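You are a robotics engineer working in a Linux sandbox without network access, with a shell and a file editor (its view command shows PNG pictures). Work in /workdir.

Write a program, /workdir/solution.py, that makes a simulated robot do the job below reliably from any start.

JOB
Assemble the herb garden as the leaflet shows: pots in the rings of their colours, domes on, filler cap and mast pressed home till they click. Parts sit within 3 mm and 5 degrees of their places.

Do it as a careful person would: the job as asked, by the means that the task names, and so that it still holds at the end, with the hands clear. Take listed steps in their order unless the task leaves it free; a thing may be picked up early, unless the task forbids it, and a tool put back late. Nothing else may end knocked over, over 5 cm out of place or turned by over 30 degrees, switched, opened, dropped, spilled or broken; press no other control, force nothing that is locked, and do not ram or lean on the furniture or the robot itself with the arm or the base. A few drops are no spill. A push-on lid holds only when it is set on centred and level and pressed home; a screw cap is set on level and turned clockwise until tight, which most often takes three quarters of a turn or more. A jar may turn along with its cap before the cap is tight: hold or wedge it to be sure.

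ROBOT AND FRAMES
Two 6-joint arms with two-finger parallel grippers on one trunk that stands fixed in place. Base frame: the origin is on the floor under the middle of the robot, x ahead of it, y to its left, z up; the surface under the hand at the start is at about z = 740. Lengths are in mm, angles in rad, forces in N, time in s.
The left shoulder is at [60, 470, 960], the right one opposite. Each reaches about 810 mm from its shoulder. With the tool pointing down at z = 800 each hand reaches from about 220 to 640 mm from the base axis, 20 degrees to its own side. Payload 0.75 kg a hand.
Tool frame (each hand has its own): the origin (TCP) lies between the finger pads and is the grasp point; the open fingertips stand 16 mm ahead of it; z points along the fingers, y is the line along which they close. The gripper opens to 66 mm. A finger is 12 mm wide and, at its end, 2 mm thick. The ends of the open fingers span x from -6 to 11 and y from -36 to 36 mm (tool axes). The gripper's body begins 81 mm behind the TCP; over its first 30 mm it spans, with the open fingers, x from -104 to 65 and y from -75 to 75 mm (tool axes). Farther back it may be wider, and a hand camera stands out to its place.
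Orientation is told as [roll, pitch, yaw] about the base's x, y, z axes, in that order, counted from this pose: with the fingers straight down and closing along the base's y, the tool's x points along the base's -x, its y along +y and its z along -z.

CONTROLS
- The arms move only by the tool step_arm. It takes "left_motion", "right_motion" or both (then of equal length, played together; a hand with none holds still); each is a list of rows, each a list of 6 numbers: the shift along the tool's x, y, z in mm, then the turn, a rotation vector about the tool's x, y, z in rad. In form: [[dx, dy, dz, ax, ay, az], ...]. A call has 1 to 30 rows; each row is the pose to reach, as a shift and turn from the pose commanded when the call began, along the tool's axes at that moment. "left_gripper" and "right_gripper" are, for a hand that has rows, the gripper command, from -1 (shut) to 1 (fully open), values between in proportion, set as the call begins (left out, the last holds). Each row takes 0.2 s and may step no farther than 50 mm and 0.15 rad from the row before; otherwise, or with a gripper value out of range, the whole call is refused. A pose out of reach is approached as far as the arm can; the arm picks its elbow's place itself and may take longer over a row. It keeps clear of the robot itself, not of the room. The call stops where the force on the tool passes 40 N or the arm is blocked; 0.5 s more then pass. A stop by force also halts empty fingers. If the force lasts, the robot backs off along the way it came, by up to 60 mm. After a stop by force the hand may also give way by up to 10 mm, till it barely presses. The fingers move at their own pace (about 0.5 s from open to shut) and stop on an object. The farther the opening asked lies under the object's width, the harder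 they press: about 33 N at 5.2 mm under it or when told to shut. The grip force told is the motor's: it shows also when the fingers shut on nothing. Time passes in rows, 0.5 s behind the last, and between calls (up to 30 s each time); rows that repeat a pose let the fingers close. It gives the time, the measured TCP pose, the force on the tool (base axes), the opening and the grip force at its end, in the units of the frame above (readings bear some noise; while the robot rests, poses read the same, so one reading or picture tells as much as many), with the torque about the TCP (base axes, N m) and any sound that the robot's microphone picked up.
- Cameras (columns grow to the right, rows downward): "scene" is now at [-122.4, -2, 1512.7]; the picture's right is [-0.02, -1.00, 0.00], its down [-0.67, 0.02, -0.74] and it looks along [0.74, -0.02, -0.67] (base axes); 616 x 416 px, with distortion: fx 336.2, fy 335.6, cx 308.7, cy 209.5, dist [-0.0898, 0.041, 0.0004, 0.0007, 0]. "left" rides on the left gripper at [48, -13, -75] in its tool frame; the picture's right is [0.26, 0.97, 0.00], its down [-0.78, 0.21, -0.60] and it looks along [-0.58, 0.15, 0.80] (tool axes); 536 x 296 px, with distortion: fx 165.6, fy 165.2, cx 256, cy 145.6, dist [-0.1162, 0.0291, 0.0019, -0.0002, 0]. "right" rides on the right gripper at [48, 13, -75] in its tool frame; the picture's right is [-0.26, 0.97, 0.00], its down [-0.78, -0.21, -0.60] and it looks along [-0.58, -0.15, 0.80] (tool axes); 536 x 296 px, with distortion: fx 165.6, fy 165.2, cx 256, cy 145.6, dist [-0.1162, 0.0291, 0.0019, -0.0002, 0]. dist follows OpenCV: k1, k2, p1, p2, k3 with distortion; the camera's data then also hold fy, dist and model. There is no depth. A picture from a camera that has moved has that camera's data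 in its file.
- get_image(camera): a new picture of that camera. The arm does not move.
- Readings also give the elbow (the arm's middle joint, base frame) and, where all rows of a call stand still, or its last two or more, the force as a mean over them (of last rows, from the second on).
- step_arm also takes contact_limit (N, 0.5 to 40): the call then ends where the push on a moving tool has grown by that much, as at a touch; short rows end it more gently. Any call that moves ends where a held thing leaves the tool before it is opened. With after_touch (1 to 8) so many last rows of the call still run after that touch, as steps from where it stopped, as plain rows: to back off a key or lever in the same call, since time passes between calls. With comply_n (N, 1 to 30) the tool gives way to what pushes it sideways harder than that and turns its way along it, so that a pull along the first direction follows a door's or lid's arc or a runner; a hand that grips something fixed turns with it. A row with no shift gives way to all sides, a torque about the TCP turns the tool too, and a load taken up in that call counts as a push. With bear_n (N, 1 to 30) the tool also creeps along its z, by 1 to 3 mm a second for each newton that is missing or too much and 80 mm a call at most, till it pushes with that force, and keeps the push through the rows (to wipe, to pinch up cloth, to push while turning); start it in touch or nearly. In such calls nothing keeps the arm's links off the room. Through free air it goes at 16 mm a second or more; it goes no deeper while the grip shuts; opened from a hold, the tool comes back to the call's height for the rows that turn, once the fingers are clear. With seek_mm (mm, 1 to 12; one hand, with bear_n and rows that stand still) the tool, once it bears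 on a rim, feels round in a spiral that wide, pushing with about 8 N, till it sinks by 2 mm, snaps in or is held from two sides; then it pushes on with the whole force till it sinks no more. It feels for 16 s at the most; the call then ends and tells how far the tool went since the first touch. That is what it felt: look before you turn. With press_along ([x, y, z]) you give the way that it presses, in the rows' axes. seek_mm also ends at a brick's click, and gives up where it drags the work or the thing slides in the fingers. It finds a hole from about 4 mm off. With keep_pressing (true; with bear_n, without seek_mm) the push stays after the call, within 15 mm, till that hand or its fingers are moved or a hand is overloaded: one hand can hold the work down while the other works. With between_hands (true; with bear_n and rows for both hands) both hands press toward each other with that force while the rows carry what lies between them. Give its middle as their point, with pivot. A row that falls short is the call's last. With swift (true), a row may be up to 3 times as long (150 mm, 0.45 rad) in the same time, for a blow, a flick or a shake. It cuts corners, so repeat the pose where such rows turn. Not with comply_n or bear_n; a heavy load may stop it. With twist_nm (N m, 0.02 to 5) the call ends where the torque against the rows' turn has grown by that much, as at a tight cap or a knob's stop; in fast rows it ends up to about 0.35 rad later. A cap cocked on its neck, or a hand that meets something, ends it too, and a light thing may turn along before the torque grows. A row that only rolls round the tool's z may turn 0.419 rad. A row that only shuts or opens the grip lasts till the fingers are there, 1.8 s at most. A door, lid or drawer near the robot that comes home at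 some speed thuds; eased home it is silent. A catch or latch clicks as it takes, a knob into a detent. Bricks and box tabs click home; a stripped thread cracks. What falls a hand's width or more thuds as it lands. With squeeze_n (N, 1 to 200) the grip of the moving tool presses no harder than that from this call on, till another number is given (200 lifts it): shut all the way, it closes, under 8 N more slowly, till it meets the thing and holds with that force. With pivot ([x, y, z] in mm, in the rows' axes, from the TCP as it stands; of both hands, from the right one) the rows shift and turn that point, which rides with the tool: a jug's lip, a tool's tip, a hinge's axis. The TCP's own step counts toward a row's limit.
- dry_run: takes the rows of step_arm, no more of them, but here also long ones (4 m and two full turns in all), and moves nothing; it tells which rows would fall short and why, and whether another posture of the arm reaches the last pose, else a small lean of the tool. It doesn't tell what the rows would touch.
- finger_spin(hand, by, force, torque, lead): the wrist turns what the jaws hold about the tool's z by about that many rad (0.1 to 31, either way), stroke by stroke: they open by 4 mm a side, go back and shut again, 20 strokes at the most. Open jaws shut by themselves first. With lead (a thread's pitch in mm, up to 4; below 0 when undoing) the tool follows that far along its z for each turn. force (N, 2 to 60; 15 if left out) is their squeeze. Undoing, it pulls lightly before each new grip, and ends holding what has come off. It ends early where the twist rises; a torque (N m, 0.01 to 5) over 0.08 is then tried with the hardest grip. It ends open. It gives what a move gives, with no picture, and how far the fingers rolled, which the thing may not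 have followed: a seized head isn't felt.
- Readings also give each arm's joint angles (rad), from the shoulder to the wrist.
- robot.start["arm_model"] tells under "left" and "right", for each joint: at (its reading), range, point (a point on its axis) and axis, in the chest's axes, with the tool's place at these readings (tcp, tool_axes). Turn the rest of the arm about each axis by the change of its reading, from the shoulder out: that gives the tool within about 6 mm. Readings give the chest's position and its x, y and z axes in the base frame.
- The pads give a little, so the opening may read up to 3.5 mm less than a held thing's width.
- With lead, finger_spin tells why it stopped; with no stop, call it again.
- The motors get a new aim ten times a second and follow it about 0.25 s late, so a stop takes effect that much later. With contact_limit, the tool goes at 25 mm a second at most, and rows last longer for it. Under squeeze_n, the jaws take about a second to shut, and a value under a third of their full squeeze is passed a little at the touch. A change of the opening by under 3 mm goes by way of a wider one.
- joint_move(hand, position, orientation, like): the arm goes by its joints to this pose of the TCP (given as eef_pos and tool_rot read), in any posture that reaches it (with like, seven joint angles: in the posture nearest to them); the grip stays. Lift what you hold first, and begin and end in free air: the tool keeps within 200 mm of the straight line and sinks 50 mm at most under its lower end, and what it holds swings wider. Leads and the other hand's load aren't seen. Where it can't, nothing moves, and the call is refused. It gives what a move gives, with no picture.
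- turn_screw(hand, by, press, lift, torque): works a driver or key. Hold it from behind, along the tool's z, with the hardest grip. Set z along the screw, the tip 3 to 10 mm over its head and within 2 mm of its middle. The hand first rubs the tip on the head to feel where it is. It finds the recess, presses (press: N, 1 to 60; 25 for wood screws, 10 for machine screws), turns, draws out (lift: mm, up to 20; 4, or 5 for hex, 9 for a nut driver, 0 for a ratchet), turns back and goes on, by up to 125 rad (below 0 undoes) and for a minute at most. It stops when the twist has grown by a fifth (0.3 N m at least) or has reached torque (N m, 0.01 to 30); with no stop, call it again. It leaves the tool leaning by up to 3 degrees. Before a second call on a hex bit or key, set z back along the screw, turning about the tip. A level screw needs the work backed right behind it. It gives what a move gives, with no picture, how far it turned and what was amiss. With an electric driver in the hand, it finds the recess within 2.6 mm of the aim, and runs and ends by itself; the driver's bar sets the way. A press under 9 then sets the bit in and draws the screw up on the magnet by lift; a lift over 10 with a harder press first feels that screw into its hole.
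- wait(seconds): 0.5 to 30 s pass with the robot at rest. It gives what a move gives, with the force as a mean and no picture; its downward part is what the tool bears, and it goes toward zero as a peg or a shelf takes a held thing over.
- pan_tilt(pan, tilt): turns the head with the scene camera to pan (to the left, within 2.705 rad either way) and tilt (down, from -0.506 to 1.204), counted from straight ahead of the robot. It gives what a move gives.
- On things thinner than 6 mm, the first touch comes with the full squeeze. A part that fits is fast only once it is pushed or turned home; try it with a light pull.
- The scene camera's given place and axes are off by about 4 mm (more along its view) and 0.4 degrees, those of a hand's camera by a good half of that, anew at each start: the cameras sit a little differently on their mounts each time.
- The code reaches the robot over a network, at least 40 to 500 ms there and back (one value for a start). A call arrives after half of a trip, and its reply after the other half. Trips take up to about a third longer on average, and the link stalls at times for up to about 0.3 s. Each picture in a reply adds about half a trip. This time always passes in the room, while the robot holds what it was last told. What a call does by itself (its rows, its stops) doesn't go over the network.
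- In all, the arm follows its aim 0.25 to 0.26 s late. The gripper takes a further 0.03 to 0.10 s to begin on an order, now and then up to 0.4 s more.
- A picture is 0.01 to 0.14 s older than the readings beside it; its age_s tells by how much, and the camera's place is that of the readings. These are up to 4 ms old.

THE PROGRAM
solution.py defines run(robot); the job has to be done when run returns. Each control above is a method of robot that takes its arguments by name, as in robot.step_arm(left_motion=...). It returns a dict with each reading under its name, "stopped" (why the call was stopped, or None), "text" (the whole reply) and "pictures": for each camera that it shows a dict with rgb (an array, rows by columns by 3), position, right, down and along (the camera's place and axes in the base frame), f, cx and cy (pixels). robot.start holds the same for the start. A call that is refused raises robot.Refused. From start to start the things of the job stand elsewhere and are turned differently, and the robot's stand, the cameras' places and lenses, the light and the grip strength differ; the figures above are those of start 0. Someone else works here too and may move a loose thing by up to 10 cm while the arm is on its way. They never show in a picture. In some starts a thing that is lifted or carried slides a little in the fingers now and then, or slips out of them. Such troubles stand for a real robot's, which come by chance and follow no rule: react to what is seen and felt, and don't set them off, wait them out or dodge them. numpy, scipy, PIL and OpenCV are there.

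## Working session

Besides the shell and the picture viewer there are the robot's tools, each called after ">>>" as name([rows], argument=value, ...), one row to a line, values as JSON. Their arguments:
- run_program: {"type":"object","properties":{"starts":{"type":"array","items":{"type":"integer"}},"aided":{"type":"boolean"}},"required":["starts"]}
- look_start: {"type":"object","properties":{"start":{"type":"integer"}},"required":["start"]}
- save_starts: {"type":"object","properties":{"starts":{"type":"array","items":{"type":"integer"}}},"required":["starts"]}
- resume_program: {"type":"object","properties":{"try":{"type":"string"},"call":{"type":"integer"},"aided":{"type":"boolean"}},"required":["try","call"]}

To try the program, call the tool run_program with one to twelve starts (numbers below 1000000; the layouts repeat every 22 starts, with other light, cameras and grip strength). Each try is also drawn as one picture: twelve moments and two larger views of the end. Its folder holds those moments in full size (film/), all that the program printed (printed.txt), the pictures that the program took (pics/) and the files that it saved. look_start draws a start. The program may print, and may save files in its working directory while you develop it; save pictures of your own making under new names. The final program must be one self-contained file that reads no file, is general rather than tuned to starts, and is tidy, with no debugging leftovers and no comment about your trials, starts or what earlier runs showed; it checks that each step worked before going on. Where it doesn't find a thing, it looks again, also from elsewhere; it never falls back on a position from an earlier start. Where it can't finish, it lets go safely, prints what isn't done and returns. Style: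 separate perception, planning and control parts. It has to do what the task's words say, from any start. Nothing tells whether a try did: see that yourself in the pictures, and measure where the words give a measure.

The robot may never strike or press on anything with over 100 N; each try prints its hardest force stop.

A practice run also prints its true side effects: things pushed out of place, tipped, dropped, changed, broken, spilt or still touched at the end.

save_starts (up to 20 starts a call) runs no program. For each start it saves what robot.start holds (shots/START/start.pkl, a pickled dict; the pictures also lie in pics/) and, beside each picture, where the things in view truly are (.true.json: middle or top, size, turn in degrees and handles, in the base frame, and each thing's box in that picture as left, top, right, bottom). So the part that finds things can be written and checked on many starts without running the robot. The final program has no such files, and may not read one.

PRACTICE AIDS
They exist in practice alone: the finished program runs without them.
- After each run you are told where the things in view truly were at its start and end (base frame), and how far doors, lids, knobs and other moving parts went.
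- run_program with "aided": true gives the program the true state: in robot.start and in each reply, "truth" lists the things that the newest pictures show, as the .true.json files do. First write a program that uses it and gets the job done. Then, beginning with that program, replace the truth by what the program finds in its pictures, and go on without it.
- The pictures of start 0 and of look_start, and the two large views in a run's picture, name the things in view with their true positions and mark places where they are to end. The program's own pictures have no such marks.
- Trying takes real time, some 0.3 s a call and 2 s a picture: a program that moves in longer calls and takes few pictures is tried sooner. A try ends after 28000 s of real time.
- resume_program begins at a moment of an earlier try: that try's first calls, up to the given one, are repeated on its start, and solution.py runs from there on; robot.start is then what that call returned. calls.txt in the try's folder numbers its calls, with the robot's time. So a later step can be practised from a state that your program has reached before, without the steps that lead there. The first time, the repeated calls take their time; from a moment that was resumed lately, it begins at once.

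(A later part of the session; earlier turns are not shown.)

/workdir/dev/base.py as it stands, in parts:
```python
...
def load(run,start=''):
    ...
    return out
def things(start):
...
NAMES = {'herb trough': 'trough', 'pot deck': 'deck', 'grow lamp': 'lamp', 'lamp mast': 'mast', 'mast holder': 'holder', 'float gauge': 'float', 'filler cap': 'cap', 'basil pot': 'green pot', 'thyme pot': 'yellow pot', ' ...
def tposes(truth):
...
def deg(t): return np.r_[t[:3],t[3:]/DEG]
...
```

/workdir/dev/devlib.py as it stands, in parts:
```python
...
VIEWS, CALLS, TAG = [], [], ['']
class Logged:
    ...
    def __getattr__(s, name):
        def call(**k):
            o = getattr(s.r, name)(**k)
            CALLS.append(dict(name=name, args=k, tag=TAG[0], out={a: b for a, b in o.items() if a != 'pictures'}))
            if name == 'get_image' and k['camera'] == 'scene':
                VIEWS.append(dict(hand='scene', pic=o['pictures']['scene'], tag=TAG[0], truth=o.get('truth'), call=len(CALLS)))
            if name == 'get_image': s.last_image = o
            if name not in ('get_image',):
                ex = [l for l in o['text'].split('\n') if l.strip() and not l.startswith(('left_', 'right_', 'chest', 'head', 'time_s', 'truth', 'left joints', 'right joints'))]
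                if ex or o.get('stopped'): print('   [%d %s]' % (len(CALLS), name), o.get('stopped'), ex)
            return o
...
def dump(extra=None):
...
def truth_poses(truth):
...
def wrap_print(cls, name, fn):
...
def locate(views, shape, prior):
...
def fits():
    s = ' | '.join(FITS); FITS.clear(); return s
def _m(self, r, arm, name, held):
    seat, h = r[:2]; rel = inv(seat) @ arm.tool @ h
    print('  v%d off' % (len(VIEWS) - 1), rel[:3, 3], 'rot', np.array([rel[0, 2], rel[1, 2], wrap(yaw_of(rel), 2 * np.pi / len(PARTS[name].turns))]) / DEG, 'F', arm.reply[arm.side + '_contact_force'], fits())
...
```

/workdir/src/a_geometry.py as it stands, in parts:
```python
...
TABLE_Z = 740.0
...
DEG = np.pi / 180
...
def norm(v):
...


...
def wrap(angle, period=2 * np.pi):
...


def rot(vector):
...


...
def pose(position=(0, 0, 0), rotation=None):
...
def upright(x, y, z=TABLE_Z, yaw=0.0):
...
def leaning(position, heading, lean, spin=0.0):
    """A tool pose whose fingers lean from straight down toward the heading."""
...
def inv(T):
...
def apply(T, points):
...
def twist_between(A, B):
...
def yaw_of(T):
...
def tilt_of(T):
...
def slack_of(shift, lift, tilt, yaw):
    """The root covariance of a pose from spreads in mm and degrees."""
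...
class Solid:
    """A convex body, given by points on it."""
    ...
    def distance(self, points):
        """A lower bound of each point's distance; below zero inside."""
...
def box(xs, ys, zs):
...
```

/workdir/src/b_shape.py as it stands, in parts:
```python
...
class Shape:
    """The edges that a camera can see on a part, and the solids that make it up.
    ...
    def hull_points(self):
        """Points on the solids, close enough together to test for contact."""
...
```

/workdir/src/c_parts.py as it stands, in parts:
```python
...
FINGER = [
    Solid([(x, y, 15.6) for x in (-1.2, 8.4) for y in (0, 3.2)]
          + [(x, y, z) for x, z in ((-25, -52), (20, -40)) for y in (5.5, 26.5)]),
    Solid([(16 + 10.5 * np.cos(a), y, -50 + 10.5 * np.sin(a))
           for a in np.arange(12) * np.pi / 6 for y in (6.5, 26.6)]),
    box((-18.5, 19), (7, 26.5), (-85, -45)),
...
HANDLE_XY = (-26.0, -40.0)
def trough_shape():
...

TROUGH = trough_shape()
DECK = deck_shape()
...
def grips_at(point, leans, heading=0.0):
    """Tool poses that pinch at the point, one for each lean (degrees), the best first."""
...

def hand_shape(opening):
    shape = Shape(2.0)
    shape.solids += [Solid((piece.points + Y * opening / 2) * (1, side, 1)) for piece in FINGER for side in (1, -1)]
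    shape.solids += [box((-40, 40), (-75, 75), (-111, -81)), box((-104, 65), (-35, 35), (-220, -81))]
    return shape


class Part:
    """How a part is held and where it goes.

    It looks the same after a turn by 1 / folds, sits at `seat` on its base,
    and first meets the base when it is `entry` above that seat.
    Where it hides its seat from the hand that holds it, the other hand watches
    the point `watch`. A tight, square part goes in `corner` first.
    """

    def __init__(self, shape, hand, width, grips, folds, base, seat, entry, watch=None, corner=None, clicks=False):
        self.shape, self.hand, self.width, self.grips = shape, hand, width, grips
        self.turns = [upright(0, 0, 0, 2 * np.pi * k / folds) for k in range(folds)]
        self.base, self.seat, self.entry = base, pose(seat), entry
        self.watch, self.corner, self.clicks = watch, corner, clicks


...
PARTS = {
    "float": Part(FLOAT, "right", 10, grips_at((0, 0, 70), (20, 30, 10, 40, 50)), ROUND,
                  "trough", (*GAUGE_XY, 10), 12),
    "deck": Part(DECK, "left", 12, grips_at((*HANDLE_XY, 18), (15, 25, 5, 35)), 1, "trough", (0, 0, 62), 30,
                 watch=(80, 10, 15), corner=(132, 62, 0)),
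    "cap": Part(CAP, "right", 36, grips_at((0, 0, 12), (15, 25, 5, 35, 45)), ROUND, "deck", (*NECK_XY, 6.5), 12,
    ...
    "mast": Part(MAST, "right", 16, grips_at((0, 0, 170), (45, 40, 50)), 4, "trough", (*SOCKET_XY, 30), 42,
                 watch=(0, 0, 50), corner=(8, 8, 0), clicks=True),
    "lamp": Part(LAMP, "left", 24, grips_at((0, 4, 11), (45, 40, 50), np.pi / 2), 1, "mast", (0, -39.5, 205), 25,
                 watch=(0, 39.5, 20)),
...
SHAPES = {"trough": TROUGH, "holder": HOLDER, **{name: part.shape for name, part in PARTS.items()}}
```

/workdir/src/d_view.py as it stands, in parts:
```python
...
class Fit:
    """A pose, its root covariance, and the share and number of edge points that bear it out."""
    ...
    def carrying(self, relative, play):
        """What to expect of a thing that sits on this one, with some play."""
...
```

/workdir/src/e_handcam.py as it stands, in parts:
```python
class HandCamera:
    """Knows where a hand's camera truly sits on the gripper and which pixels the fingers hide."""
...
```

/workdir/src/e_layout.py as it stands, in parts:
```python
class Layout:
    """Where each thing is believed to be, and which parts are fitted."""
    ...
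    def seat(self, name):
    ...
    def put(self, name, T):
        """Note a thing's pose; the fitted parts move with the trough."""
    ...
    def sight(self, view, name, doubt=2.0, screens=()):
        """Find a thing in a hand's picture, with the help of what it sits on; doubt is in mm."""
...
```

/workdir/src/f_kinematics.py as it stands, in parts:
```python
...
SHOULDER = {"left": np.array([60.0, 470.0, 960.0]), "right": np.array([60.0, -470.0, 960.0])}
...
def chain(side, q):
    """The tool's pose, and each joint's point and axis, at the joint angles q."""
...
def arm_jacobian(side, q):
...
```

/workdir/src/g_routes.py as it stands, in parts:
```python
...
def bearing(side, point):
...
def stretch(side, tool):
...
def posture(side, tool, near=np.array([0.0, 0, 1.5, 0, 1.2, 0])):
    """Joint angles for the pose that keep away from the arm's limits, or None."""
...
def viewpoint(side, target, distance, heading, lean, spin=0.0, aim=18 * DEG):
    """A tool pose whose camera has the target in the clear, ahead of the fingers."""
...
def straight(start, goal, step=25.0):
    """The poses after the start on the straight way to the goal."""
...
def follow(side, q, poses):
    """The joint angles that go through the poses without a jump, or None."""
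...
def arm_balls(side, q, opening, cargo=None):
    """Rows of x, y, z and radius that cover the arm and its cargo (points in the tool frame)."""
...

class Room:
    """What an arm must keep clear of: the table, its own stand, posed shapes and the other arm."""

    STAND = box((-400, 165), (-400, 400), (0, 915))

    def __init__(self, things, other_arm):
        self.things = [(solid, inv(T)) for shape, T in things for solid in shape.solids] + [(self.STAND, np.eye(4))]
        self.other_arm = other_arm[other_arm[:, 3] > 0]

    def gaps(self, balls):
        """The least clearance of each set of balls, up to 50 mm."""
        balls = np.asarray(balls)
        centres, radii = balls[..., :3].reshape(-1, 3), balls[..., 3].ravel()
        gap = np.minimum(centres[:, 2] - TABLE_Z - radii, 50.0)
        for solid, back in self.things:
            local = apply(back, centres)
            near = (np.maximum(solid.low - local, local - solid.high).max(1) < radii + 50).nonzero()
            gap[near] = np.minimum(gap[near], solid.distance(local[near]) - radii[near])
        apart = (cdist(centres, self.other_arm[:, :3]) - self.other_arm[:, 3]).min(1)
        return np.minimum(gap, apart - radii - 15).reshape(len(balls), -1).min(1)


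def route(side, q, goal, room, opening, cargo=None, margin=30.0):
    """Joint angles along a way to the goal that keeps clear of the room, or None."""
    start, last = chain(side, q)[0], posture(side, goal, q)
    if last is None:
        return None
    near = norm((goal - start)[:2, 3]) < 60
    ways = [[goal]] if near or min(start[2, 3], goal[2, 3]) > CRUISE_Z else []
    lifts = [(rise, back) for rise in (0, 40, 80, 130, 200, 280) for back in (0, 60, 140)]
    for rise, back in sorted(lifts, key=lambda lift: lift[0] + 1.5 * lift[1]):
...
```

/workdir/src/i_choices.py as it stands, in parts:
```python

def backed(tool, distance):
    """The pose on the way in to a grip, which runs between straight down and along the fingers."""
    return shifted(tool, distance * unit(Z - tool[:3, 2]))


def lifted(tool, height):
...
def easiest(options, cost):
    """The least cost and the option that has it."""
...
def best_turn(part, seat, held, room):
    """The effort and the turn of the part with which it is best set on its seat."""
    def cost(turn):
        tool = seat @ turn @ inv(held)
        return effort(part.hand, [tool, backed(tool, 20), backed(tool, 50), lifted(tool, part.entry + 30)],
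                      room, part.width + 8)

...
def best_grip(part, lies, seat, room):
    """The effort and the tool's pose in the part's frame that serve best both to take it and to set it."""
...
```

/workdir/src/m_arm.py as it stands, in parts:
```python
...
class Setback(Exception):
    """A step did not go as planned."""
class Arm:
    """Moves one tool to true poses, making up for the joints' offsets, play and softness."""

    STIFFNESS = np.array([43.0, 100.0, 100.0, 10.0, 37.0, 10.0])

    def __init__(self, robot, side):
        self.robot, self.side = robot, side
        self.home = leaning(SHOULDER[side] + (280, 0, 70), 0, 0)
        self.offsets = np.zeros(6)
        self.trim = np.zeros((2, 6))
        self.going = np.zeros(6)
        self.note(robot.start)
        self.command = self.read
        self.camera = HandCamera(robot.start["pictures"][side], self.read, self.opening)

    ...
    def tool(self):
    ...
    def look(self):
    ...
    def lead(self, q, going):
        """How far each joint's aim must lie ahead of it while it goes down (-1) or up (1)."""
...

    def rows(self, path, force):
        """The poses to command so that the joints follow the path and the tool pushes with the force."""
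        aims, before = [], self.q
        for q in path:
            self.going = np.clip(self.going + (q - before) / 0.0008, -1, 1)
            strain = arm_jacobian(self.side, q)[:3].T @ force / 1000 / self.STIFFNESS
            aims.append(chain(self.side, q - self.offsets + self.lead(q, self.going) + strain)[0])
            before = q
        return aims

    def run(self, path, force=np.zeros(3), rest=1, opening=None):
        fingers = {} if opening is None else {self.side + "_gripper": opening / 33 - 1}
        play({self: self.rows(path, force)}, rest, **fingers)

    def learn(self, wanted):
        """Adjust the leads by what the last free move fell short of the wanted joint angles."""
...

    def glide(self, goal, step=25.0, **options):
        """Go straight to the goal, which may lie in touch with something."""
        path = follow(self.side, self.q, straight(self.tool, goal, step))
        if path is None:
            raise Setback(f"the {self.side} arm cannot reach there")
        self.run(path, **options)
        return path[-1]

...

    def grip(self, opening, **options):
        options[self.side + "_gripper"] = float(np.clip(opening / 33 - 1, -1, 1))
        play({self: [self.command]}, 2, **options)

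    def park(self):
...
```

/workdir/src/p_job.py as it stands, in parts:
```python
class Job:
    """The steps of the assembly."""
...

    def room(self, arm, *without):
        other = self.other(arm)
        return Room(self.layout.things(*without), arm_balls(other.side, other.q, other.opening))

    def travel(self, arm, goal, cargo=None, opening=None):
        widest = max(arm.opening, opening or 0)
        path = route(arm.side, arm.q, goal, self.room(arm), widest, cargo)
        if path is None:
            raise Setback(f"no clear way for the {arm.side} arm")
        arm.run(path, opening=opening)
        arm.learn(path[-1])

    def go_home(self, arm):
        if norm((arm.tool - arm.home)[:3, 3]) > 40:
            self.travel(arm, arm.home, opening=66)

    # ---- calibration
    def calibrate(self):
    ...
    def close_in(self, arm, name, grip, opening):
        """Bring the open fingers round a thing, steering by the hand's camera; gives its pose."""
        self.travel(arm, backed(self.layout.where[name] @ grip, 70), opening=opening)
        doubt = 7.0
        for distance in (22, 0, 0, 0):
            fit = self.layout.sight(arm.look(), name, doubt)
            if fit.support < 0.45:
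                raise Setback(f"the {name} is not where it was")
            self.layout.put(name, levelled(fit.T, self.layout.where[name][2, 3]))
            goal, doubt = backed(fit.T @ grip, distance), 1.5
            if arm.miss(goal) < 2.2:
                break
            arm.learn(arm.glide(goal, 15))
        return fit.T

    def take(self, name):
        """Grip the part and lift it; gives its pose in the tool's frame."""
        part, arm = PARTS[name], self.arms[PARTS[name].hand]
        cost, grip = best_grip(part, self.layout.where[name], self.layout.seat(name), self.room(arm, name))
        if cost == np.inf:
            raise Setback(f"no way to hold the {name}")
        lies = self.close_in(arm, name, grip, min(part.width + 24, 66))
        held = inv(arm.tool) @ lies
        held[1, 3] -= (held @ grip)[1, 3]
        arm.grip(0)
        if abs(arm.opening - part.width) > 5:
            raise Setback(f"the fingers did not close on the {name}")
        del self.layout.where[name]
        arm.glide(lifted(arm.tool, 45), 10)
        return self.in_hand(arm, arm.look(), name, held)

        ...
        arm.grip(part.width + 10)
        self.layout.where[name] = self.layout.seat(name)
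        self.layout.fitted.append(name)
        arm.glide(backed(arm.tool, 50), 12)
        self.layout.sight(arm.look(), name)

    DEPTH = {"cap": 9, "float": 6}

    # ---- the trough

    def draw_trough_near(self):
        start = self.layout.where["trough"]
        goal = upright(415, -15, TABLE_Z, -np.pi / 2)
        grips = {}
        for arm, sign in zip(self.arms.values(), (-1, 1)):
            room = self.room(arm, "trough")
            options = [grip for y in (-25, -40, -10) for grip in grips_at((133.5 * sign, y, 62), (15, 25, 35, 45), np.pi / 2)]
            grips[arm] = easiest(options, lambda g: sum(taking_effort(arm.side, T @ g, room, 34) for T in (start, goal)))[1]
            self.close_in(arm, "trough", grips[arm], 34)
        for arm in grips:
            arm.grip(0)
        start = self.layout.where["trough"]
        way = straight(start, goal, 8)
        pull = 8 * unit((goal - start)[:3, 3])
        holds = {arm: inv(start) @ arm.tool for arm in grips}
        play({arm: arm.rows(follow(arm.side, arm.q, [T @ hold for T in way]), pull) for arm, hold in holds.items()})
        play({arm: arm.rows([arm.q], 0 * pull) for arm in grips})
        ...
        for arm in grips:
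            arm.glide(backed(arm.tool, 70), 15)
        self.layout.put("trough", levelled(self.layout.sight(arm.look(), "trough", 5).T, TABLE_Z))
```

```bash
cd /workdir/dev && cat > q10.py <<'E'
from base import *
def need(part,seat,leans,hover):
    out=[]
    for g in part.grips:
        out.append(min(stretch(part.hand,lifted(seat@t@g,hover)) for t in part.turns))
    return out
PARTS['lamp'].grips=grips_at((0,4,11),(45,50),np.pi/2); PARTS['mast'].grips=grips_at((0,0,170),(45,))
PARTS['green dome'].grips=grips_at((0,0,22),(35,45)); PARTS['deck'].grips=grips_at((*HANDLE_XY,18),(15,25))
for yaw in (-90,-100,-110):
  for gx in (400,380,360):
    for gy in (-15,5,25):
        lay=Layout(); lay.where={'trough':upright(gx,gy,740,yaw*DEG)}
        for n in PARTS: lay.where[n]=lay.seat(n)
        print(yaw,gx,gy,{n:np.round(need(PARTS[n],lay.seat(n),0,PARTS[n].entry+25)).astype(int).tolist() for n in ('lamp','mast','green dome','deck')})
for s in range(22):
    W=tposes(things(s)); d=apply(W['deck'],[(132,62,0),(132,-62,0)])[:,:2]
    r=sorted([(round(T[1,3]),round(T[0,3]),n) for n,T in W.items() if 'pot' in n or 'dome' in n or n in('cap','holder')])[::-1][:2]
    print(s,W['trough'][:2,3].round(),round(yaw_of(W['trough'])/DEG),d.round().tolist(),r)
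E
python q10.py
```

```text
-90 400 -15 {'lamp': [589, 579], 'mast': [564], 'green dome': [543, 512], 'deck': [520, 491]}
-90 400 5 {'lamp': [573, 562], 'mast': [575], 'green dome': [560, 528], 'deck': [504, 475]}
-90 400 25 {'lamp': [557, 546], 'mast': [587], 'green dome': [577, 545], 'deck': [489, 461]}
-90 380 -15 {'lamp': [581, 571], 'mast': [549], 'green dome': [533, 501], 'deck': [508, 479]}
-90 380 5 {'lamp': [565, 554], 'mast': [560], 'green dome': [550, 518], 'deck': [493, 463]}
-90 380 25 {'lamp': [548, 538], 'mast': [572], 'green dome': [567, 535], 'deck': [477, 448]}
-90 360 -15 {'lamp': [574, 564], 'mast': [534], 'green dome': [523, 491], 'deck': [498, 467]}
-90 360 5 {'lamp': [557, 547], 'mast': [546], 'green dome': [540, 508], 'deck': [481, 451]}
-90 360 25 {'lamp': [540, 530], 'mast': [558], 'green dome': [557, 526], 'deck': [466, 436]}
-100 400 -15 {'lamp': [577, 564], 'mast': [536], 'green dome': [549, 518], 'deck': [524, 499]}
-100 400 5 {'lamp': [560, 548], 'mast': [548], 'green dome': [566, 535], 'deck': [508, 485]}
-100 400 25 {'lamp': [545, 532], 'mast': [559], 'green dome': [583, 552], 'deck': [493, 470]}
-100 380 -15 {'lamp': [568, 556], 'mast': [522], 'green dome': [539, 508], 'deck': [512, 487]}
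-100 380 5 {'lamp': [552, 540], 'mast': [533], 'green dome': [555, 524], 'deck': [496, 472]}
-100 380 25 {'lamp': [536, 523], 'mast': [545], 'green dome': [572, 541], 'deck': [481, 457]}
-100 360 -15 {'lamp': [561, 549], 'mast': [507], 'green dome': [528, 497], 'deck': [501, 474]}
-100 360 5 {'lamp': [544, 532], 'mast': [519], 'green dome': [545, 513], 'deck': [485, 459]}
-100 360 25 {'lamp': [528, 515], 'mast': [531], 'green dome': [562, 530], 'deck': [469, 444]}
-110 400 -15 {'lamp': [566, 552], 'mast': [511], 'green dome': [552, 520], 'deck': [530, 511]}
-110 400 5 {'lamp': [550, 536], 'mast': [522], 'green dome': [568, 536], 'deck': [515, 497]}
-110 400 25 {'lamp': [534, 520], 'mast': [534], 'green dome': [584, 553], 'deck': [501, 483]}
-110 380 -15 {'lamp': [557, 544], 'mast': [496], 'green dome': [541, 509], 'deck': [518, 498]}
-110 380 5 {'lamp': [541, 527], 'mast': [508], 'green dome': [557, 525], 'deck': [503, 484]}
-110 380 25 {'lamp': [525, 511], 'mast': [520], 'green dome': [574, 542], 'deck': [488, 470]}
-110 360 -15 {'lamp': [549, 536], 'mast': [482], 'green dome': [530, 498], 'deck': [506, 486]}
-110 360 5 {'lamp': [533, 519], 'mast': [494], 'green dome': [547, 515], 'deck': [491, 471]}
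-110 360 25 {'lamp': [517, 503], 'mast': [507], 'green dome': [563, 532], 'deck': [475, 456]}
0 [545. -23.] -98 [[496.0, 161.0], [372.0, 167.0]] [(-246, 526, 'yellow pot'), (-256, 626, 'holder')]
1 [560. -12.] -82 [[468.0, 171.0], [345.0, 182.0]] [(-215, 672, 'holder'), (-229, 561, 'yellow pot')]
2 [536. -37.] -98 [[542.0, 160.0], [418.0, 151.0]] [(-245, 635, 'holder'), (-269, 550, 'yellow pot')]
3 [548. -19.] -78 [[432.0, 170.0], [310.0, 193.0]] [(-260, 540, 'yellow pot'), (-292, 358, 'green pot')]
4 [561. -42.] -94 [[567.0, 192.0], [455.0, 139.0]] [(-241, 389, 'purple pot'), (-246, 639, 'holder')]
5 [512. -42.] -80 [[533.0, 165.0], [410.0, 184.0]] [(-210, 339, 'purple pot'), (-243, 544, 'yellow pot')]
6 [488. -41.] -97 [[529.0, 200.0], [425.0, 133.0]] [(-256, 686, 'holder'), (-267, 591, 'yellow pot')]
7 [532. -44.] -79 [[492.0, 189.0], [373.0, 153.0]] [(-252, 560, 'yellow pot'), (-254, 651, 'holder')]
8 [540. -15.] -90 [[460.0, 161.0], [344.0, 203.0]] [(-198, 332, 'purple pot'), (-229, 543, 'yellow pot')]
9 [561. -26.] -101 [[527.0, 214.0], [409.0, 174.0]] [(-234, 579, 'yellow pot'), (-263, 666, 'holder')]
10 [572.  -6.] -100 [[541.0, 187.0], [417.0, 185.0]] [(-224, 663, 'holder'), (-273, 552, 'yellow pot')]
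11 [568. -15.] -76 [[465.0, 179.0], [343.0, 202.0]] [(-236, 651, 'holder'), (-246, 552, 'yellow pot')]
12 [516. -16.] -113 [[507.0, 180.0], [383.0, 176.0]] [(-237, 531, 'yellow pot'), (-244, 358, 'purple pot')]
13 [491. -18.] -120 [[521.0, 191.0], [398.0, 175.0]] [(-243, 528, 'yellow pot'), (-261, 628, 'holder')]
14 [524.  -8.] -101 [[594.0, 202.0], [470.0, 208.0]] [(-225, 343, 'purple pot'), (-230, 541, 'yellow pot')]
15 [522.  -9.] -84 [[591.0, 215.0], [468.0, 202.0]] [(-209, 356, 'purple pot'), (-215, 522, 'yellow pot')]
16 [482.  -7.] -101 [[522.0, 188.0], [399.0, 205.0]] [(-251, 635, 'holder'), (-256, 551, 'yellow pot')]
17 [488.   4.] -90 [[522.0, 161.0], [398.0, 167.0]] [(-200, 625, 'holder'), (-218, 540, 'yellow pot')]
18 [526. -38.] -86 [[505.0, 151.0], [386.0, 187.0]] [(-227, 600, 'yellow pot'), (-228, 693, 'holder')]
19 [531. -33.] -103 [[463.0, 162.0], [339.0, 156.0]] [(-241, 556, 'yellow pot'), (-254, 652, 'holder')]
20 [557. -38.] -93 [[503.0, 182.0], [380.0, 171.0]] [(-241, 641, 'holder'), (-273, 546, 'yellow pot')]
21 [481. -21.] -76 [[516.0, 157.0], [394.0, 179.0]] [(-227, 553, 'yellow pot'), (-267, 643, 'holder')]
```

```bash
cd /workdir && python - <<'E'
p='src/g_routes.py'; s=open(p).read()
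i=s.index('class Room:'); j=s.index('def route(')
s=s[:i]+'''def clearance(things, centres, radii=0.0):
    """How far each ball is from the posed shapes, up to 50 mm."""
    radii = np.broadcast_to(radii, len(centres))
    gap = np.full(len(centres), 50.0)
    for shape, T in things:
        local = apply(inv(T), centres)
        for solid in shape.solids:
            near = (np.maximum(solid.low - local, local - solid.high).max(1) < radii + 50).nonzero()
            gap[near] = np.minimum(gap[near], solid.distance(local[near]) - radii[near])
    return gap


class Room:
    """What an arm must keep clear of: the table, its own stand, posed shapes and the other arm."""

    def __init__(self, things, other_arm):
        self.things = things + [(STAND, np.eye(4))]
        self.other_arm = other_arm[other_arm[:, 3] > 0]

    def gaps(self, balls):
        """The least clearance of each set of balls."""
        balls = np.asarray(balls)
        centres, radii = balls[..., :3].reshape(-1, 3), balls[..., 3].ravel()
        apart = (cdist(centres, self.other_arm[:, :3]) - self.other_arm[:, 3]).min(1) - 15
        gap = np.minimum(clearance(self.things, centres, radii), np.minimum(apart, centres[:, 2] - TABLE_Z) - radii)
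        return gap.reshape(len(balls), -1).min(1)


'''+s[j:]
open(p,'w').write(s)

p='src/c_parts.py'; s=open(p).read()
s=s.replace('''TROUGH = trough_shape()''','''def block_shape(*solids):
    shape = Shape(1.0)
    shape.solids += solids
    return shape


def hand_shape(opening):
    return block_shape(box((-40, 40), (-75, 75), (-111, -81)), box((-104, 65), (-35, 35), (-220, -81)),
                       *(Solid((piece.points + Y * opening / 2) * (1, side, 1)) for piece in FINGER for side in (1, -1)))


STAND = block_shape(box((-400, 165), (-400, 400), (0, 915)))
TROUGH = trough_shape()''')
i=s.index('def hand_shape(opening):\n    shape = Shape(2.0)'); j=s.index('class Part:')
s=s[:i]+s[j:]
s=s.replace("grips_at((0, 4, 11), (45, 40, 50), np.pi / 2)","grips_at((0, 4, 11), (45, 40, 50, 35, 55), np.pi / 2)")
s=s.replace("corner=(132, 62, 0))","corner=(132, 62, 10))").replace("corner=(8, 8, 0)","corner=(8, 8, 42)")
s=s.replace("A tight, square part goes in `corner` first.","A tight, square part goes in corner first: `corner` gives\n    that corner's x and y, and how far above the seat it meets the hole.")
open(p,'w').write(s)

p='src/i_choices.py'; s=open(p).read()
s=s.replace("lifted(tool, part.entry + 30)]","lifted(tool, part.entry + HOVER)]")
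s=s.replace('\n\ndef backed(','\n\nHOVER = 22.0\n\n\ndef backed(',1)
s+='''

def best_viewpoint(side, target, distance, turn, lean, room):
    """A clear viewpoint near the one that is turned so far from the arm's own bearing."""
    def candidate(change):
        extra_turn, extra_lean, extra_distance = change
        return viewpoint(side, target, distance + extra_distance,
                         bearing(side, target) + turn + extra_turn * DEG, lean + extra_lean * DEG)

    def cost(change):
        q = posture(side, candidate(change))
        gap = -1 if q is None else room.gaps([arm_balls(side, q, 66)])[0]
        return np.inf if gap < 12 else norm(np.divide(change, (15, 10, 20))) + max(30 - gap, 0) / 4

    least, change = easiest(list(itertools.product((0, -15, 15, -30, 30), (0, -10, 10, 20), (0, 25, 50, 90))), cost)
    return None if least == np.inf else candidate(change)


def farthest_reach(trough):
    """The most that an arm must stretch to fit a part with the trough standing there."""
    where, most = {"trough": trough}, 0.0
    for name, part in PARTS.items():
        where[name] = where[part.base] @ part.seat
        above = lifted(where[name], part.entry + HOVER)
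        turns = part.turns[::max(len(part.turns) // 8, 1)]
        most = max(most, min(stretch(part.hand, above @ turn @ grip) for turn in turns for grip in part.grips[:2]))
    return most


def best_trough_place(start, things):
    """Where to draw the trough so that both arms reach all of it and it touches nothing on its way."""
    outline = TROUGH.hull_points()

    def cost(goal):
        twist = twist_between(start, goal)
        return (max(farthest_reach(goal) - 545, 0) / 10) ** 2 + norm(twist[:3]) / 80 + (twist[5] / (15 * DEG)) ** 2

    def crowding(goal):
        way = np.vstack([apply(T, outline) for T in straight(start, goal, 40)])
        return (max(22 - clearance(things, way).min(), 0) / 4) ** 2

    goals = [upright(x, y, TABLE_Z, yaw * DEG)
             for x in range(360, 431, 14) for y in range(-50, 31, 10) for yaw in range(-114, -83, 6)]
    best, least = start, cost(start)
    for own, goal in sorted(((cost(goal), goal) for goal in goals), key=lambda pair: pair[0]):
        if own < least and own + crowding(goal) < least:
            best, least = goal, own + crowding(goal)
    return best
'''
open(p,'w').write(s)

p='src/m_arm.py'; s=open(p).read()
s=s.replace("np.array([43.0, 100.0, 100.0, 10.0, 37.0, 10.0])","np.array([170.0, 280.0, 280.0, 85.0, 250.0, 12.0])")
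s=s.replace('''        self.going = np.zeros(6)
''','''        self.going = np.zeros(6)
        self.strain = np.zeros(6)
        self.cargo, self.held = None, None
''')
i=s.index('    def rows(self'); j=s.index('    def run(self')
s=s[:i]+'''    def rows(self, path, forces):
        """The poses to command so that the joints follow the path and the tool pushes with the forces."""
        aims, before = [], self.q + self.strain
        for q, force in zip(path, np.broadcast_to(forces, (len(path), 3))):
            self.strain = arm_jacobian(self.side, q)[:3].T @ force / 1000 / self.STIFFNESS
            aim = q + self.strain
            self.going = np.clip(self.going + (aim - before) / 0.0008, -1, 1)
            aims.append(chain(self.side, aim - self.offsets + self.lead(q, self.going))[0])
            before = aim
        return aims

'''+s[j:]
s=s.replace("def run(self, path, force=np.zeros(3), rest=1, opening=None):","def run(self, path, forces=0.0, rest=1, opening=None):").replace("self.rows(path, force)}","self.rows(path, forces)}")
i=s.index('    def glide(self'); j=s.index('    def grip(self')
s=s[:i]+'''    def way_through(self, goals, step):
        poses = [T for a, b in zip([self.tool] + goals, goals) for T in straight(a, b, step)]
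        path = follow(self.side, self.q, poses)
        if path is None:
            raise Setback(f"the {self.side} arm cannot reach there")
        return path

    def glide(self, *goals, step=25.0):
        """Go straight through the goals, which may lie in touch with something."""
        self.run(self.way_through(list(goals), step))

    def steer(self, goal, step):
        """Go straight to a goal in free air."""
        path = self.way_through([goal], step)
        self.run(path)
        self.learn(path[-1])

    def press(self, newtons):
        """Push straight down and ease off again; tells whether something was heard to snap home."""
        ramp = np.r_[np.linspace(0.15, 1, 6), 1, 1, 1, 0.7, 0.4, 0.1]
        self.run([self.q] * len(ramp), -newtons * np.outer(ramp, Z))
        return any(sound in self.reply["text"] for sound in ("snap", "click"))

'''+s[j:]
open(p,'w').write(s)
E
cat > src/n_fitting.py <<'E'


class Fitting:
    """Sets a held part on its seat, steering by the camera of this hand or of the other one."""

    UNSURE = slack_of(2.5, 2.0, 1.5, 1.5)
    DRIFT = slack_of(0.7, 0.7, 0.4, 0.4)

    def __init__(self, layout, arm, eye):
        self.layout, self.arm, self.eye = layout, arm, eye
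        self.name, self.part = arm.cargo, PARTS[arm.cargo]
        self.seat = layout.seat(self.name)
        self.slack = self.UNSURE

    def offset(self):
        """The part's pose, counted from its seat."""
        return inv(self.seat) @ self.arm.tool @ self.arm.held

    def height(self):
        return self.offset()[2, 3]

    def tool_for(self, offset):
        return self.seat @ offset @ inv(self.arm.held)

    def measure(self):
        arm, part = self.arm, self.part
        view = self.eye.look()
        hand = [] if self.eye is arm else [(hand_shape(arm.opening), arm.tool)]
        base = self.layout.sight(view, part.base, 4.0, hand + [(part.shape, arm.tool @ arm.held)])
        seat = base.T @ part.seat
        expected = arm.tool @ arm.held if self.eye is arm else seat @ self.offset()
        fit = self.layout.fit(view, self.name, Fit(expected, self.slack), hand)
        self.seat, arm.held = seat, inv(arm.tool) @ fit.T
        self.slack = fit.carrying(np.eye(4), self.DRIFT).slack

    def line_up(self, heights, within):
        """Come down in steps until the part hangs straight over its seat."""
        for height in heights:
            self.arm.steer(self.tool_for(pose(Z * (self.part.entry + height))), 8)
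            self.measure()
            if height == heights[-1] and norm(self.offset()[:2, 3]) < within:
                break

    def lower(self):
        self.arm.glide(self.tool_for(pose(-Z * 2)), step=4)

    def tuck_in(self):
        """Dip one corner into the hole, push it against both walls, and level the part there."""
        x, y, lip = self.part.corner
        rise = min(10.0, y / 4)

        def tipped(height, outward, share):
            tilt = share * rise / 2 * np.array([-1 / y, 1 / x, 0])
            return self.tool_for(pose((x + outward, y + outward, lip + height), rot(tilt)) @ pose((-x, -y, 0)))

        depth = 2 + 0.4 * rise
        self.arm.glide(tipped(3, -2.5, 1), tipped(-depth, -2.5, 1), tipped(-depth, 4, 1), tipped(-depth - 3, 4, 0),
                       tipped(-12, 2, 0), step=2.5)
E
python - <<'E'
p='/workdir/src/p_job.py'; s=open(p).read()
i=s.index('    def room(self'); j=s.index('    def go_home')
s=s[:i]+'''    def room(self, arm, *without):
        other = self.other(arm)
        things = self.layout.things(*without) + [(hand_shape(other.opening), other.tool)]
        if other.cargo:
            things.append((SHAPES[other.cargo], other.tool @ other.held))
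        return Room(things, arm_balls(other.side, other.q, other.opening))

    def travel(self, arm, goal, opening=None):
        cargo = apply(arm.held, SHAPES[arm.cargo].hull_points()) if arm.cargo else None
        path = goal is not None and route(arm.side, arm.q, goal, self.room(arm), max(arm.opening, opening or 0), cargo)
        if not path:
            raise Setback(f"no clear way for the {arm.side} arm")
        arm.run(path, opening=opening)
        arm.learn(path[-1])

'''+s[j:]
s=s.replace("arm.learn(arm.glide(goal, 15))","arm.steer(goal, 15)")
i=s.index('        arm.glide(lifted(arm.tool, 45), 10)'); j=s.index('    # ---- the trough')
s=s[:i]+'''        arm.cargo, arm.held = name, held
        arm.glide(lifted(arm.tool, 45), step=10)
        self.check_hold(arm)

    def check_hold(self, arm):
        """Find the held part again, in case it has moved in the fingers."""
        view = arm.look()
        fit = locate([view], SHAPES[arm.cargo], Fit(arm.tool @ arm.held, slack_of(1.5, 1.5, 1.5, 1.5)))
        arm.held = inv(arm.tool) @ fit.T

    # ---- fitting a part

    def carry_over(self, arm):
        """Bring the held part above its seat, and a camera to where it sees both."""
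        name, part = arm.cargo, PARTS[arm.cargo]
        seat = self.layout.seat(name)
        arm.held = arm.held @ inv(best_turn(part, seat, arm.held, self.room(arm))[1])
        self.travel(arm, lifted(seat, part.entry + HOVER) @ inv(arm.held))
        fitting = Fitting(self.layout, arm, self.other(arm) if part.watch else arm)
        if part.watch:
            self.check_hold(arm)
            eye = fitting.eye
            for turn, lean in ((25, 25), (-25, 35)):
                self.travel(eye, best_viewpoint(eye.side, apply(seat, part.watch), 160, turn * DEG, lean * DEG, self.room(eye)))
                fitting.measure()
        else:
            fitting.measure()
        return fitting

    def fit_in(self, arm):
        name, part = arm.cargo, PARTS[arm.cargo]
        fitting = self.carry_over(arm)
        for _ in range(4):
            fitting.line_up((10, 4, 4, 4), 1.3)
            if name == "deck":
                fitting.tuck_in()
            else:
                fitting.lower()
            fitting.slack = fitting.UNSURE
            fitting.measure()
            if fitting.height() < (part.entry - 4 if part.clicks else 3):
                break
        if part.clicks:
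            for newtons in (10, 17, 24):
                heard = arm.press(newtons)
                fitting.measure()
                if heard:
                    break
        self.let_go(arm)

    def let_go(self, arm):
        name = arm.cargo
        arm.grip(PARTS[name].width + 10)
        arm.cargo = None
        self.layout.where[name] = self.layout.seat(name)
        self.layout.fitted.append(name)
        arm.glide(backed(arm.tool, 50), step=12)
        self.layout.sight(arm.look(), name)

'''+s[j:]
s=s.replace("goal = upright(415, -15, TABLE_Z, -np.pi / 2)",'goal = best_trough_place(start, self.layout.things("trough", *self.layout.fitted))')
s=s.replace("arm.glide(backed(arm.tool, 70), 15)","arm.glide(backed(arm.tool, 70), step=15)")
open(p,'w').write(s)

p='/workdir/dev/devlib.py'; s=open(p).read()
i=s.index('def _m(self'); 
s=s[:i]+'''def _m(self, r):
    rel = self.offset(); arm = self.arm
    print('  v%d off' % (len(VIEWS) - 1), rel[:3, 3], 'rot', np.array([rel[0, 2], rel[1, 2], wrap(yaw_of(rel), 2 * np.pi / len(self.part.turns))]) / DEG, 'F', arm.reply[arm.side + '_contact_force'], fits(), true_offset(arm.robot.last_image.get('truth'), self.name))
def true_offset(truth, name):
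    if not truth: return ''
    key = 'seedling dome' if 'dome' in name else [k for k, v in NAMES.items() if v == name][0]
    W = truth_poses(truth); ts = [t for t in truth if t['name'] == key]
    if 'trough' not in W or not ts: return ''
    S = W['trough']; chainl = []; n = name
    while n != 'trough': chainl.append(n); n = PARTS[n].base
    for n in chainl[::-1]: S = S @ PARTS[n].seat
    t = min(ts, key=lambda t: norm(t['centre'] - S[:3, 3]))
    return 'TRUE %s tilt %s' % (apply(inv(S), t['centre']) - Z * t['size'][2] / 2, t['tilt'])
wrap_print(Fitting, 'measure', _m)
wrap_print(Job, 'close_in', lambda self, r, arm, name, grip, op: print('  v%d close_in' % (len(VIEWS) - 1), name, deg(twist_between(r @ grip, arm.tool)), 'lean %.0f' % (np.arccos(-arm.tool[2, 2]) / DEG), fits()))
wrap_print(Job, 'check_hold', lambda self, r, arm: print('  v%d holds' % (len(VIEWS) - 1), arm.cargo, 'opening', arm.opening, 'tilt %.1f' % (tilt_of(arm.tool @ arm.held) / DEG), fits()))
wrap_print(Job, 'calibrate', lambda self, r: print('cal', [a.offsets / DEG for a in self.arms.values()], fits()))
def report(job):
    o = job.robot.get_image(camera='scene')
    if not o.get('truth'): return ''
    return {n: true_offset(o['truth'], n) for n in job.layout.fitted}
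STATES = {}
CALL0 = [0]
def save_state(job, key):
    d = dict(layout=job.layout.__dict__, arms={s: {k: v for k, v in a.__dict__.items() if k not in ('robot', 'camera', 'reply')} for s, a in job.arms.items()},
             cams={s: {k: v for k, v in a.camera.__dict__.items() if k != 'masks'} for s, a in job.arms.items()}, call=CALL0[0] + len(CALLS),
             rest={k: v for k, v in job.__dict__.items() if k not in ('robot', 'arms', 'layout')})
    open('state_%s.pkl' % key.replace(' ', '_'), 'wb').write(pickle.dumps(d)); print('== %s: call %d, t=%.0f' % (key, d['call'], CALLS[-1]['out'].get('time_s', 0)))
def load_state(robot, path):
    d = pickle.load(open(path, 'rb')); job = Job.__new__(Job); job.robot = robot; job.layout = Layout(); job.layout.__dict__.update(d['layout']); job.arms = {}; job.__dict__.update(d['rest']); CALL0[0] = d['call']
    for s in d['arms']:
        a = job.arms[s] = Arm.__new__(Arm); a.__dict__.update(d['arms'][s]); a.robot = robot; a.camera = HandCamera.__new__(HandCamera); a.camera.__dict__.update(d['cams'][s]); a.camera.masks = {}; a.reply = {}
    return job
def run(robot):
    robot = Logged(robot)
    try: explore(robot)
    except Exception: traceback.print_exc(file=sys.stdout)
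    dump()
'''
s=s.replace("print('   [%d %s]' % (len(CALLS), name), o.get('stopped'), ex)","print('   [%d %s]' % (CALL0[0] + len(CALLS), name), str(ex)[:200])")
open(p,'w').write(s)
E
cat > dev/e7.py <<'E'
RESUME = None
STEPS = ['float', 'drag', 'deck', 'cap', 'green pot', 'yellow pot', 'purple pot', 'green dome', 'yellow dome', 'purple dome', 'mast', 'lamp']
def truth_survey(job):
    truth = job.robot.get_image(camera='scene')['truth']; L = job.layout
    for n, T in truth_poses(truth).items():
        if n not in L.fitted and not (n.endswith('dome') and (n in L.where or L.fitted)): L.put(n, T)
    domes = [upright(*t['centre'][:2]) for t in truth if t['name'] == 'seedling dome' and t['foot_top_z'][0] < 745]
    for n in L.where:
        if n.endswith('dome') and n not in L.fitted and domes: L.put(n, min(domes, key=lambda T: norm(T - L.where[n])))
def explore(robot):
    if RESUME:
        job = load_state(robot, '/workdir/runs/%s/state_%s.pkl' % (RESUME[0], RESUME[1].replace(' ', '_'))); steps = STEPS[STEPS.index(RESUME[1]):]
    else:
        job = Job(robot); steps = STEPS
        for a in job.arms.values(): a.park()
        robot.pan_tilt(pan=0.0, tilt=0.8)
        truth_survey(job); TAG[0] = 'cal'; job.calibrate()
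    for name in steps:
        TAG[0] = name; truth_survey(job); save_state(job, name)
        if name == 'drag': job.draw_trough_near(); print(job.layout.where['trough'][:2, 3], yaw_of(job.layout.where['trough']) / DEG)
        else: job.take(name); job.fit_in(job.arms[PARTS[name].hand])
        print(fits())
        for a in job.arms.values(): job.go_home(a)
        print(report(job).get(name))
    print(report(job))
E
cat > dev/plan1.py <<'E'
from base import *
import time
for s in (map(int,sys.argv[1:]) if len(sys.argv)>1 else range(22)):
    lay=Layout(); lay.where=tposes(things(s))
    home={h:arm_balls(h,posture(h,leaning(SHOULDER[h]+(280,0,70),0,0)),66) for h in SHOULDER}
    out=[]; t=time.time()
    for n,p in PARTS.items():
        if n=='deck':
            t0=time.time(); G=best_trough_place(lay.where['trough'],lay.things('trough','float')); lay.put('trough',G); out.append('[%d %d %d r%d %.1fs]'%(G[0,3],G[1,3],round(yaw_of(G)/DEG),farthest_reach(G),time.time()-t0))
        if n in lay.where:
            c,g=best_grip(p,lay.where[n],lay.seat(n),Room(lay.things(n),home['left' if p.hand=='right' else 'right']))
            out.append('%s %.1f/%d'%(n[:1]+n.split()[-1][:2],c,round(np.arccos(-g[2,2])/DEG)))
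        lay.where[n]=lay.seat(n); lay.fitted.append(n)
    print(s,' '.join(out),'%.0fs'%(time.time()-t),flush=True)
E
dev/build.sh devlib.py e7.py; cd dev; (python plan1.py 0 2 4 6 8 10 12 14 16 18 20 > /tmp/a.txt &  python plan1.py 1 3 5 7 9 11 13 15 17 19 21 > /tmp/b.txt; wait); cat /tmp/a.txt /tmp/b.txt
```

```text
1548 solution.py
0 ffl 1.1/20 [360 0 -102 r547 1.2s] dde 3.9/5 cca 5.6/5 gpo 8.4/35 ypo 5.2/15 ppo 4.9/5 gdo 4.3/35 ydo 2.4/25 pdo 2.4/25 mma 1.6/40 lla 8.5/45 15s
2 ffl 1.1/20 [360 -10 -102 r552 1.3s] dde 3.7/5 cca 5.7/5 gpo 7.8/25 ypo 5.4/15 ppo 4.8/5 gdo 4.1/25 ydo 2.2/25 pdo 2.5/25 mma 1.7/40 lla inf/45 15s
4 ffl 1.2/20 [360 -20 -114 r547 1.5s] dde 3.5/5 cca 6.0/5 gpo 7.5/25 ypo 5.2/15 ppo 5.0/5 gdo 4.3/35 ydo 2.2/25 pdo 2.7/15 mma 1.6/40 lla 9.7/35 15s
6 ffl 1.0/20 [360 -20 -108 r554 1.5s] dde 3.4/5 cca 5.5/5 gpo 7.2/25 ypo 5.1/15 ppo 4.8/5 gdo 3.9/25 ydo 2.3/25 pdo 2.5/25 mma 1.5/45 lla 8.6/55 13s
8 ffl 1.6/20 [360 0 -96 r551 1.3s] dde 4.2/5 cca 5.6/5 gpo 8.3/35 ypo 5.1/15 ppo 4.9/5 gdo 4.6/35 ydo 2.1/25 pdo 2.4/25 mma 1.7/40 lla inf/45 14s
10 ffl 2.9/20 [360 0 -102 r547 1.3s] dde 3.8/5 cca 5.5/5 gpo 8.2/35 ypo 5.1/15 ppo 4.9/5 gdo 4.5/35 ydo 2.2/25 pdo 4.4/35 mma 3.6/45 lla 8.9/50 14s
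12 ffl 1.1/20 [374 -10 -114 r545 1.4s] dde 4.0/5 cca 5.6/5 gpo 7.8/35 ypo 5.1/15 ppo 4.9/5 gdo 4.5/35 ydo 2.5/25 pdo 2.5/25 mma 1.5/40 lla 8.6/40 16s
14 ffl 1.1/20 [360 0 -102 r547 1.5s] dde 3.9/5 cca 5.6/5 gpo 8.3/35 ypo 5.1/15 ppo 4.9/5 gdo 4.6/35 ydo 2.4/25 pdo 2.4/25 mma 1.6/40 lla inf/45 16s
16 ffl 1.4/20 [360 0 -102 r547 1.4s] dde 4.0/5 cca 5.5/5 gpo 8.3/35 ypo 5.6/25 ppo 4.8/5 gdo 4.5/35 ydo 2.2/25 pdo 3.3/25 mma 1.6/40 lla 8.4/40 14s
18 ffl 0.9/20 [360 10 -90 r551 1.5s] dde 4.0/5 cca 5.5/5 gpo 8.2/35 ypo 5.2/25 ppo 4.9/5 gdo 4.1/35 ydo 2.1/25 pdo 2.7/15 mma 2.5/45 lla 9.4/35 13s
20 ffl 1.4/20 [360 0 -102 r547 1.2s] dde 3.8/5 cca 5.6/5 gpo 8.3/35 ypo 5.3/15 ppo 4.9/5 gdo 4.4/35 ydo 2.2/25 pdo 2.3/25 mma 1.9/40 lla 8.8/50 14s
1 ffl 3.1/30 [360 10 -90 r551 1.4s] dde 3.9/5 cca 5.7/5 gpo 8.3/35 ypo 5.3/25 ppo 4.8/5 gdo 4.2/35 ydo 2.9/25 pdo 2.6/15 mma 1.9/45 lla 8.4/45 14s
3 ffl 3.1/30 [360 10 -90 r551 1.4s] dde 4.0/5 cca 5.4/5 gpo 8.3/35 ypo 5.4/15 ppo 4.9/5 gdo 4.2/35 ydo 2.1/25 pdo 2.4/25 mma 2.0/45 lla 8.8/55 13s
5 ffl 1.0/20 [360 10 -90 r551 1.5s] dde 3.9/5 cca 5.6/5 gpo 8.3/35 ypo 5.4/25 ppo 4.9/5 gdo 4.4/35 ydo 2.3/25 pdo 2.3/25 mma 1.9/45 lla 8.5/40 15s
7 ffl 1.6/20 [360 -10 -96 r560 1.6s] dde 3.5/5 cca 5.6/5 gpo 7.4/25 ypo 5.1/15 ppo 4.9/5 gdo 4.0/25 ydo 2.2/25 pdo 3.2/25 mma 1.8/40 lla 9.0/55 15s
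9 ffl 1.2/20 [360 0 -102 r547 1.4s] dde 3.6/5 cca 5.5/5 gpo 7.9/35 ypo 5.1/15 ppo 4.9/5 gdo 4.5/35 ydo 2.4/25 pdo 2.3/25 mma 1.5/40 lla 8.6/40 14s
11 ffl 4.3/30 [360 10 -90 r551 1.3s] dde 4.0/5 cca 5.5/5 gpo 8.2/35 ypo 5.4/25 ppo 4.9/5 gdo 4.1/35 ydo 3.6/35 pdo 2.3/25 mma 2.0/45 lla 9.0/40 14s
13 ffl 1.0/20 [374 -10 -114 r545 1.3s] dde 3.9/5 cca 5.6/5 gpo 8.3/35 ypo 5.1/15 ppo 4.9/5 gdo 4.2/35 ydo 3.4/35 pdo 2.6/15 mma 1.7/40 lla 8.6/50 16s
15 ffl 1.6/20 [360 10 -90 r551 1.4s] dde 3.6/5 cca 5.5/5 gpo 8.5/35 ypo 5.4/15 ppo 4.9/5 gdo 4.6/35 ydo 2.2/25 pdo 2.2/25 mma 1.9/45 lla inf/45 15s
17 ffl 1.4/20 [360 0 -102 r547 1.4s] dde 3.9/5 cca 5.6/5 gpo 8.3/35 ypo 5.5/15 ppo 4.8/5 gdo 4.4/35 ydo 2.1/25 pdo 2.6/15 mma 1.8/40 lla 9.0/35 16s
19 ffl 1.1/20 [360 -20 -114 r547 1.6s] dde 4.0/5 cca 5.6/5 gpo 6.8/25 ypo 5.0/15 ppo 4.9/5 gdo 3.7/25 ydo 3.5/25 pdo 2.5/15 mma 1.6/40 lla 7.6/50 17s
21 ffl 1.3/20 [360 10 -90 r551 1.4s] dde 3.9/5 cca 5.5/5 gpo 8.4/35 ypo 5.3/25 ppo 4.9/5 gdo 4.2/35 ydo 3.4/35 pdo 2.3/25 mma 1.9/45 lla 9.9/35 15s
```

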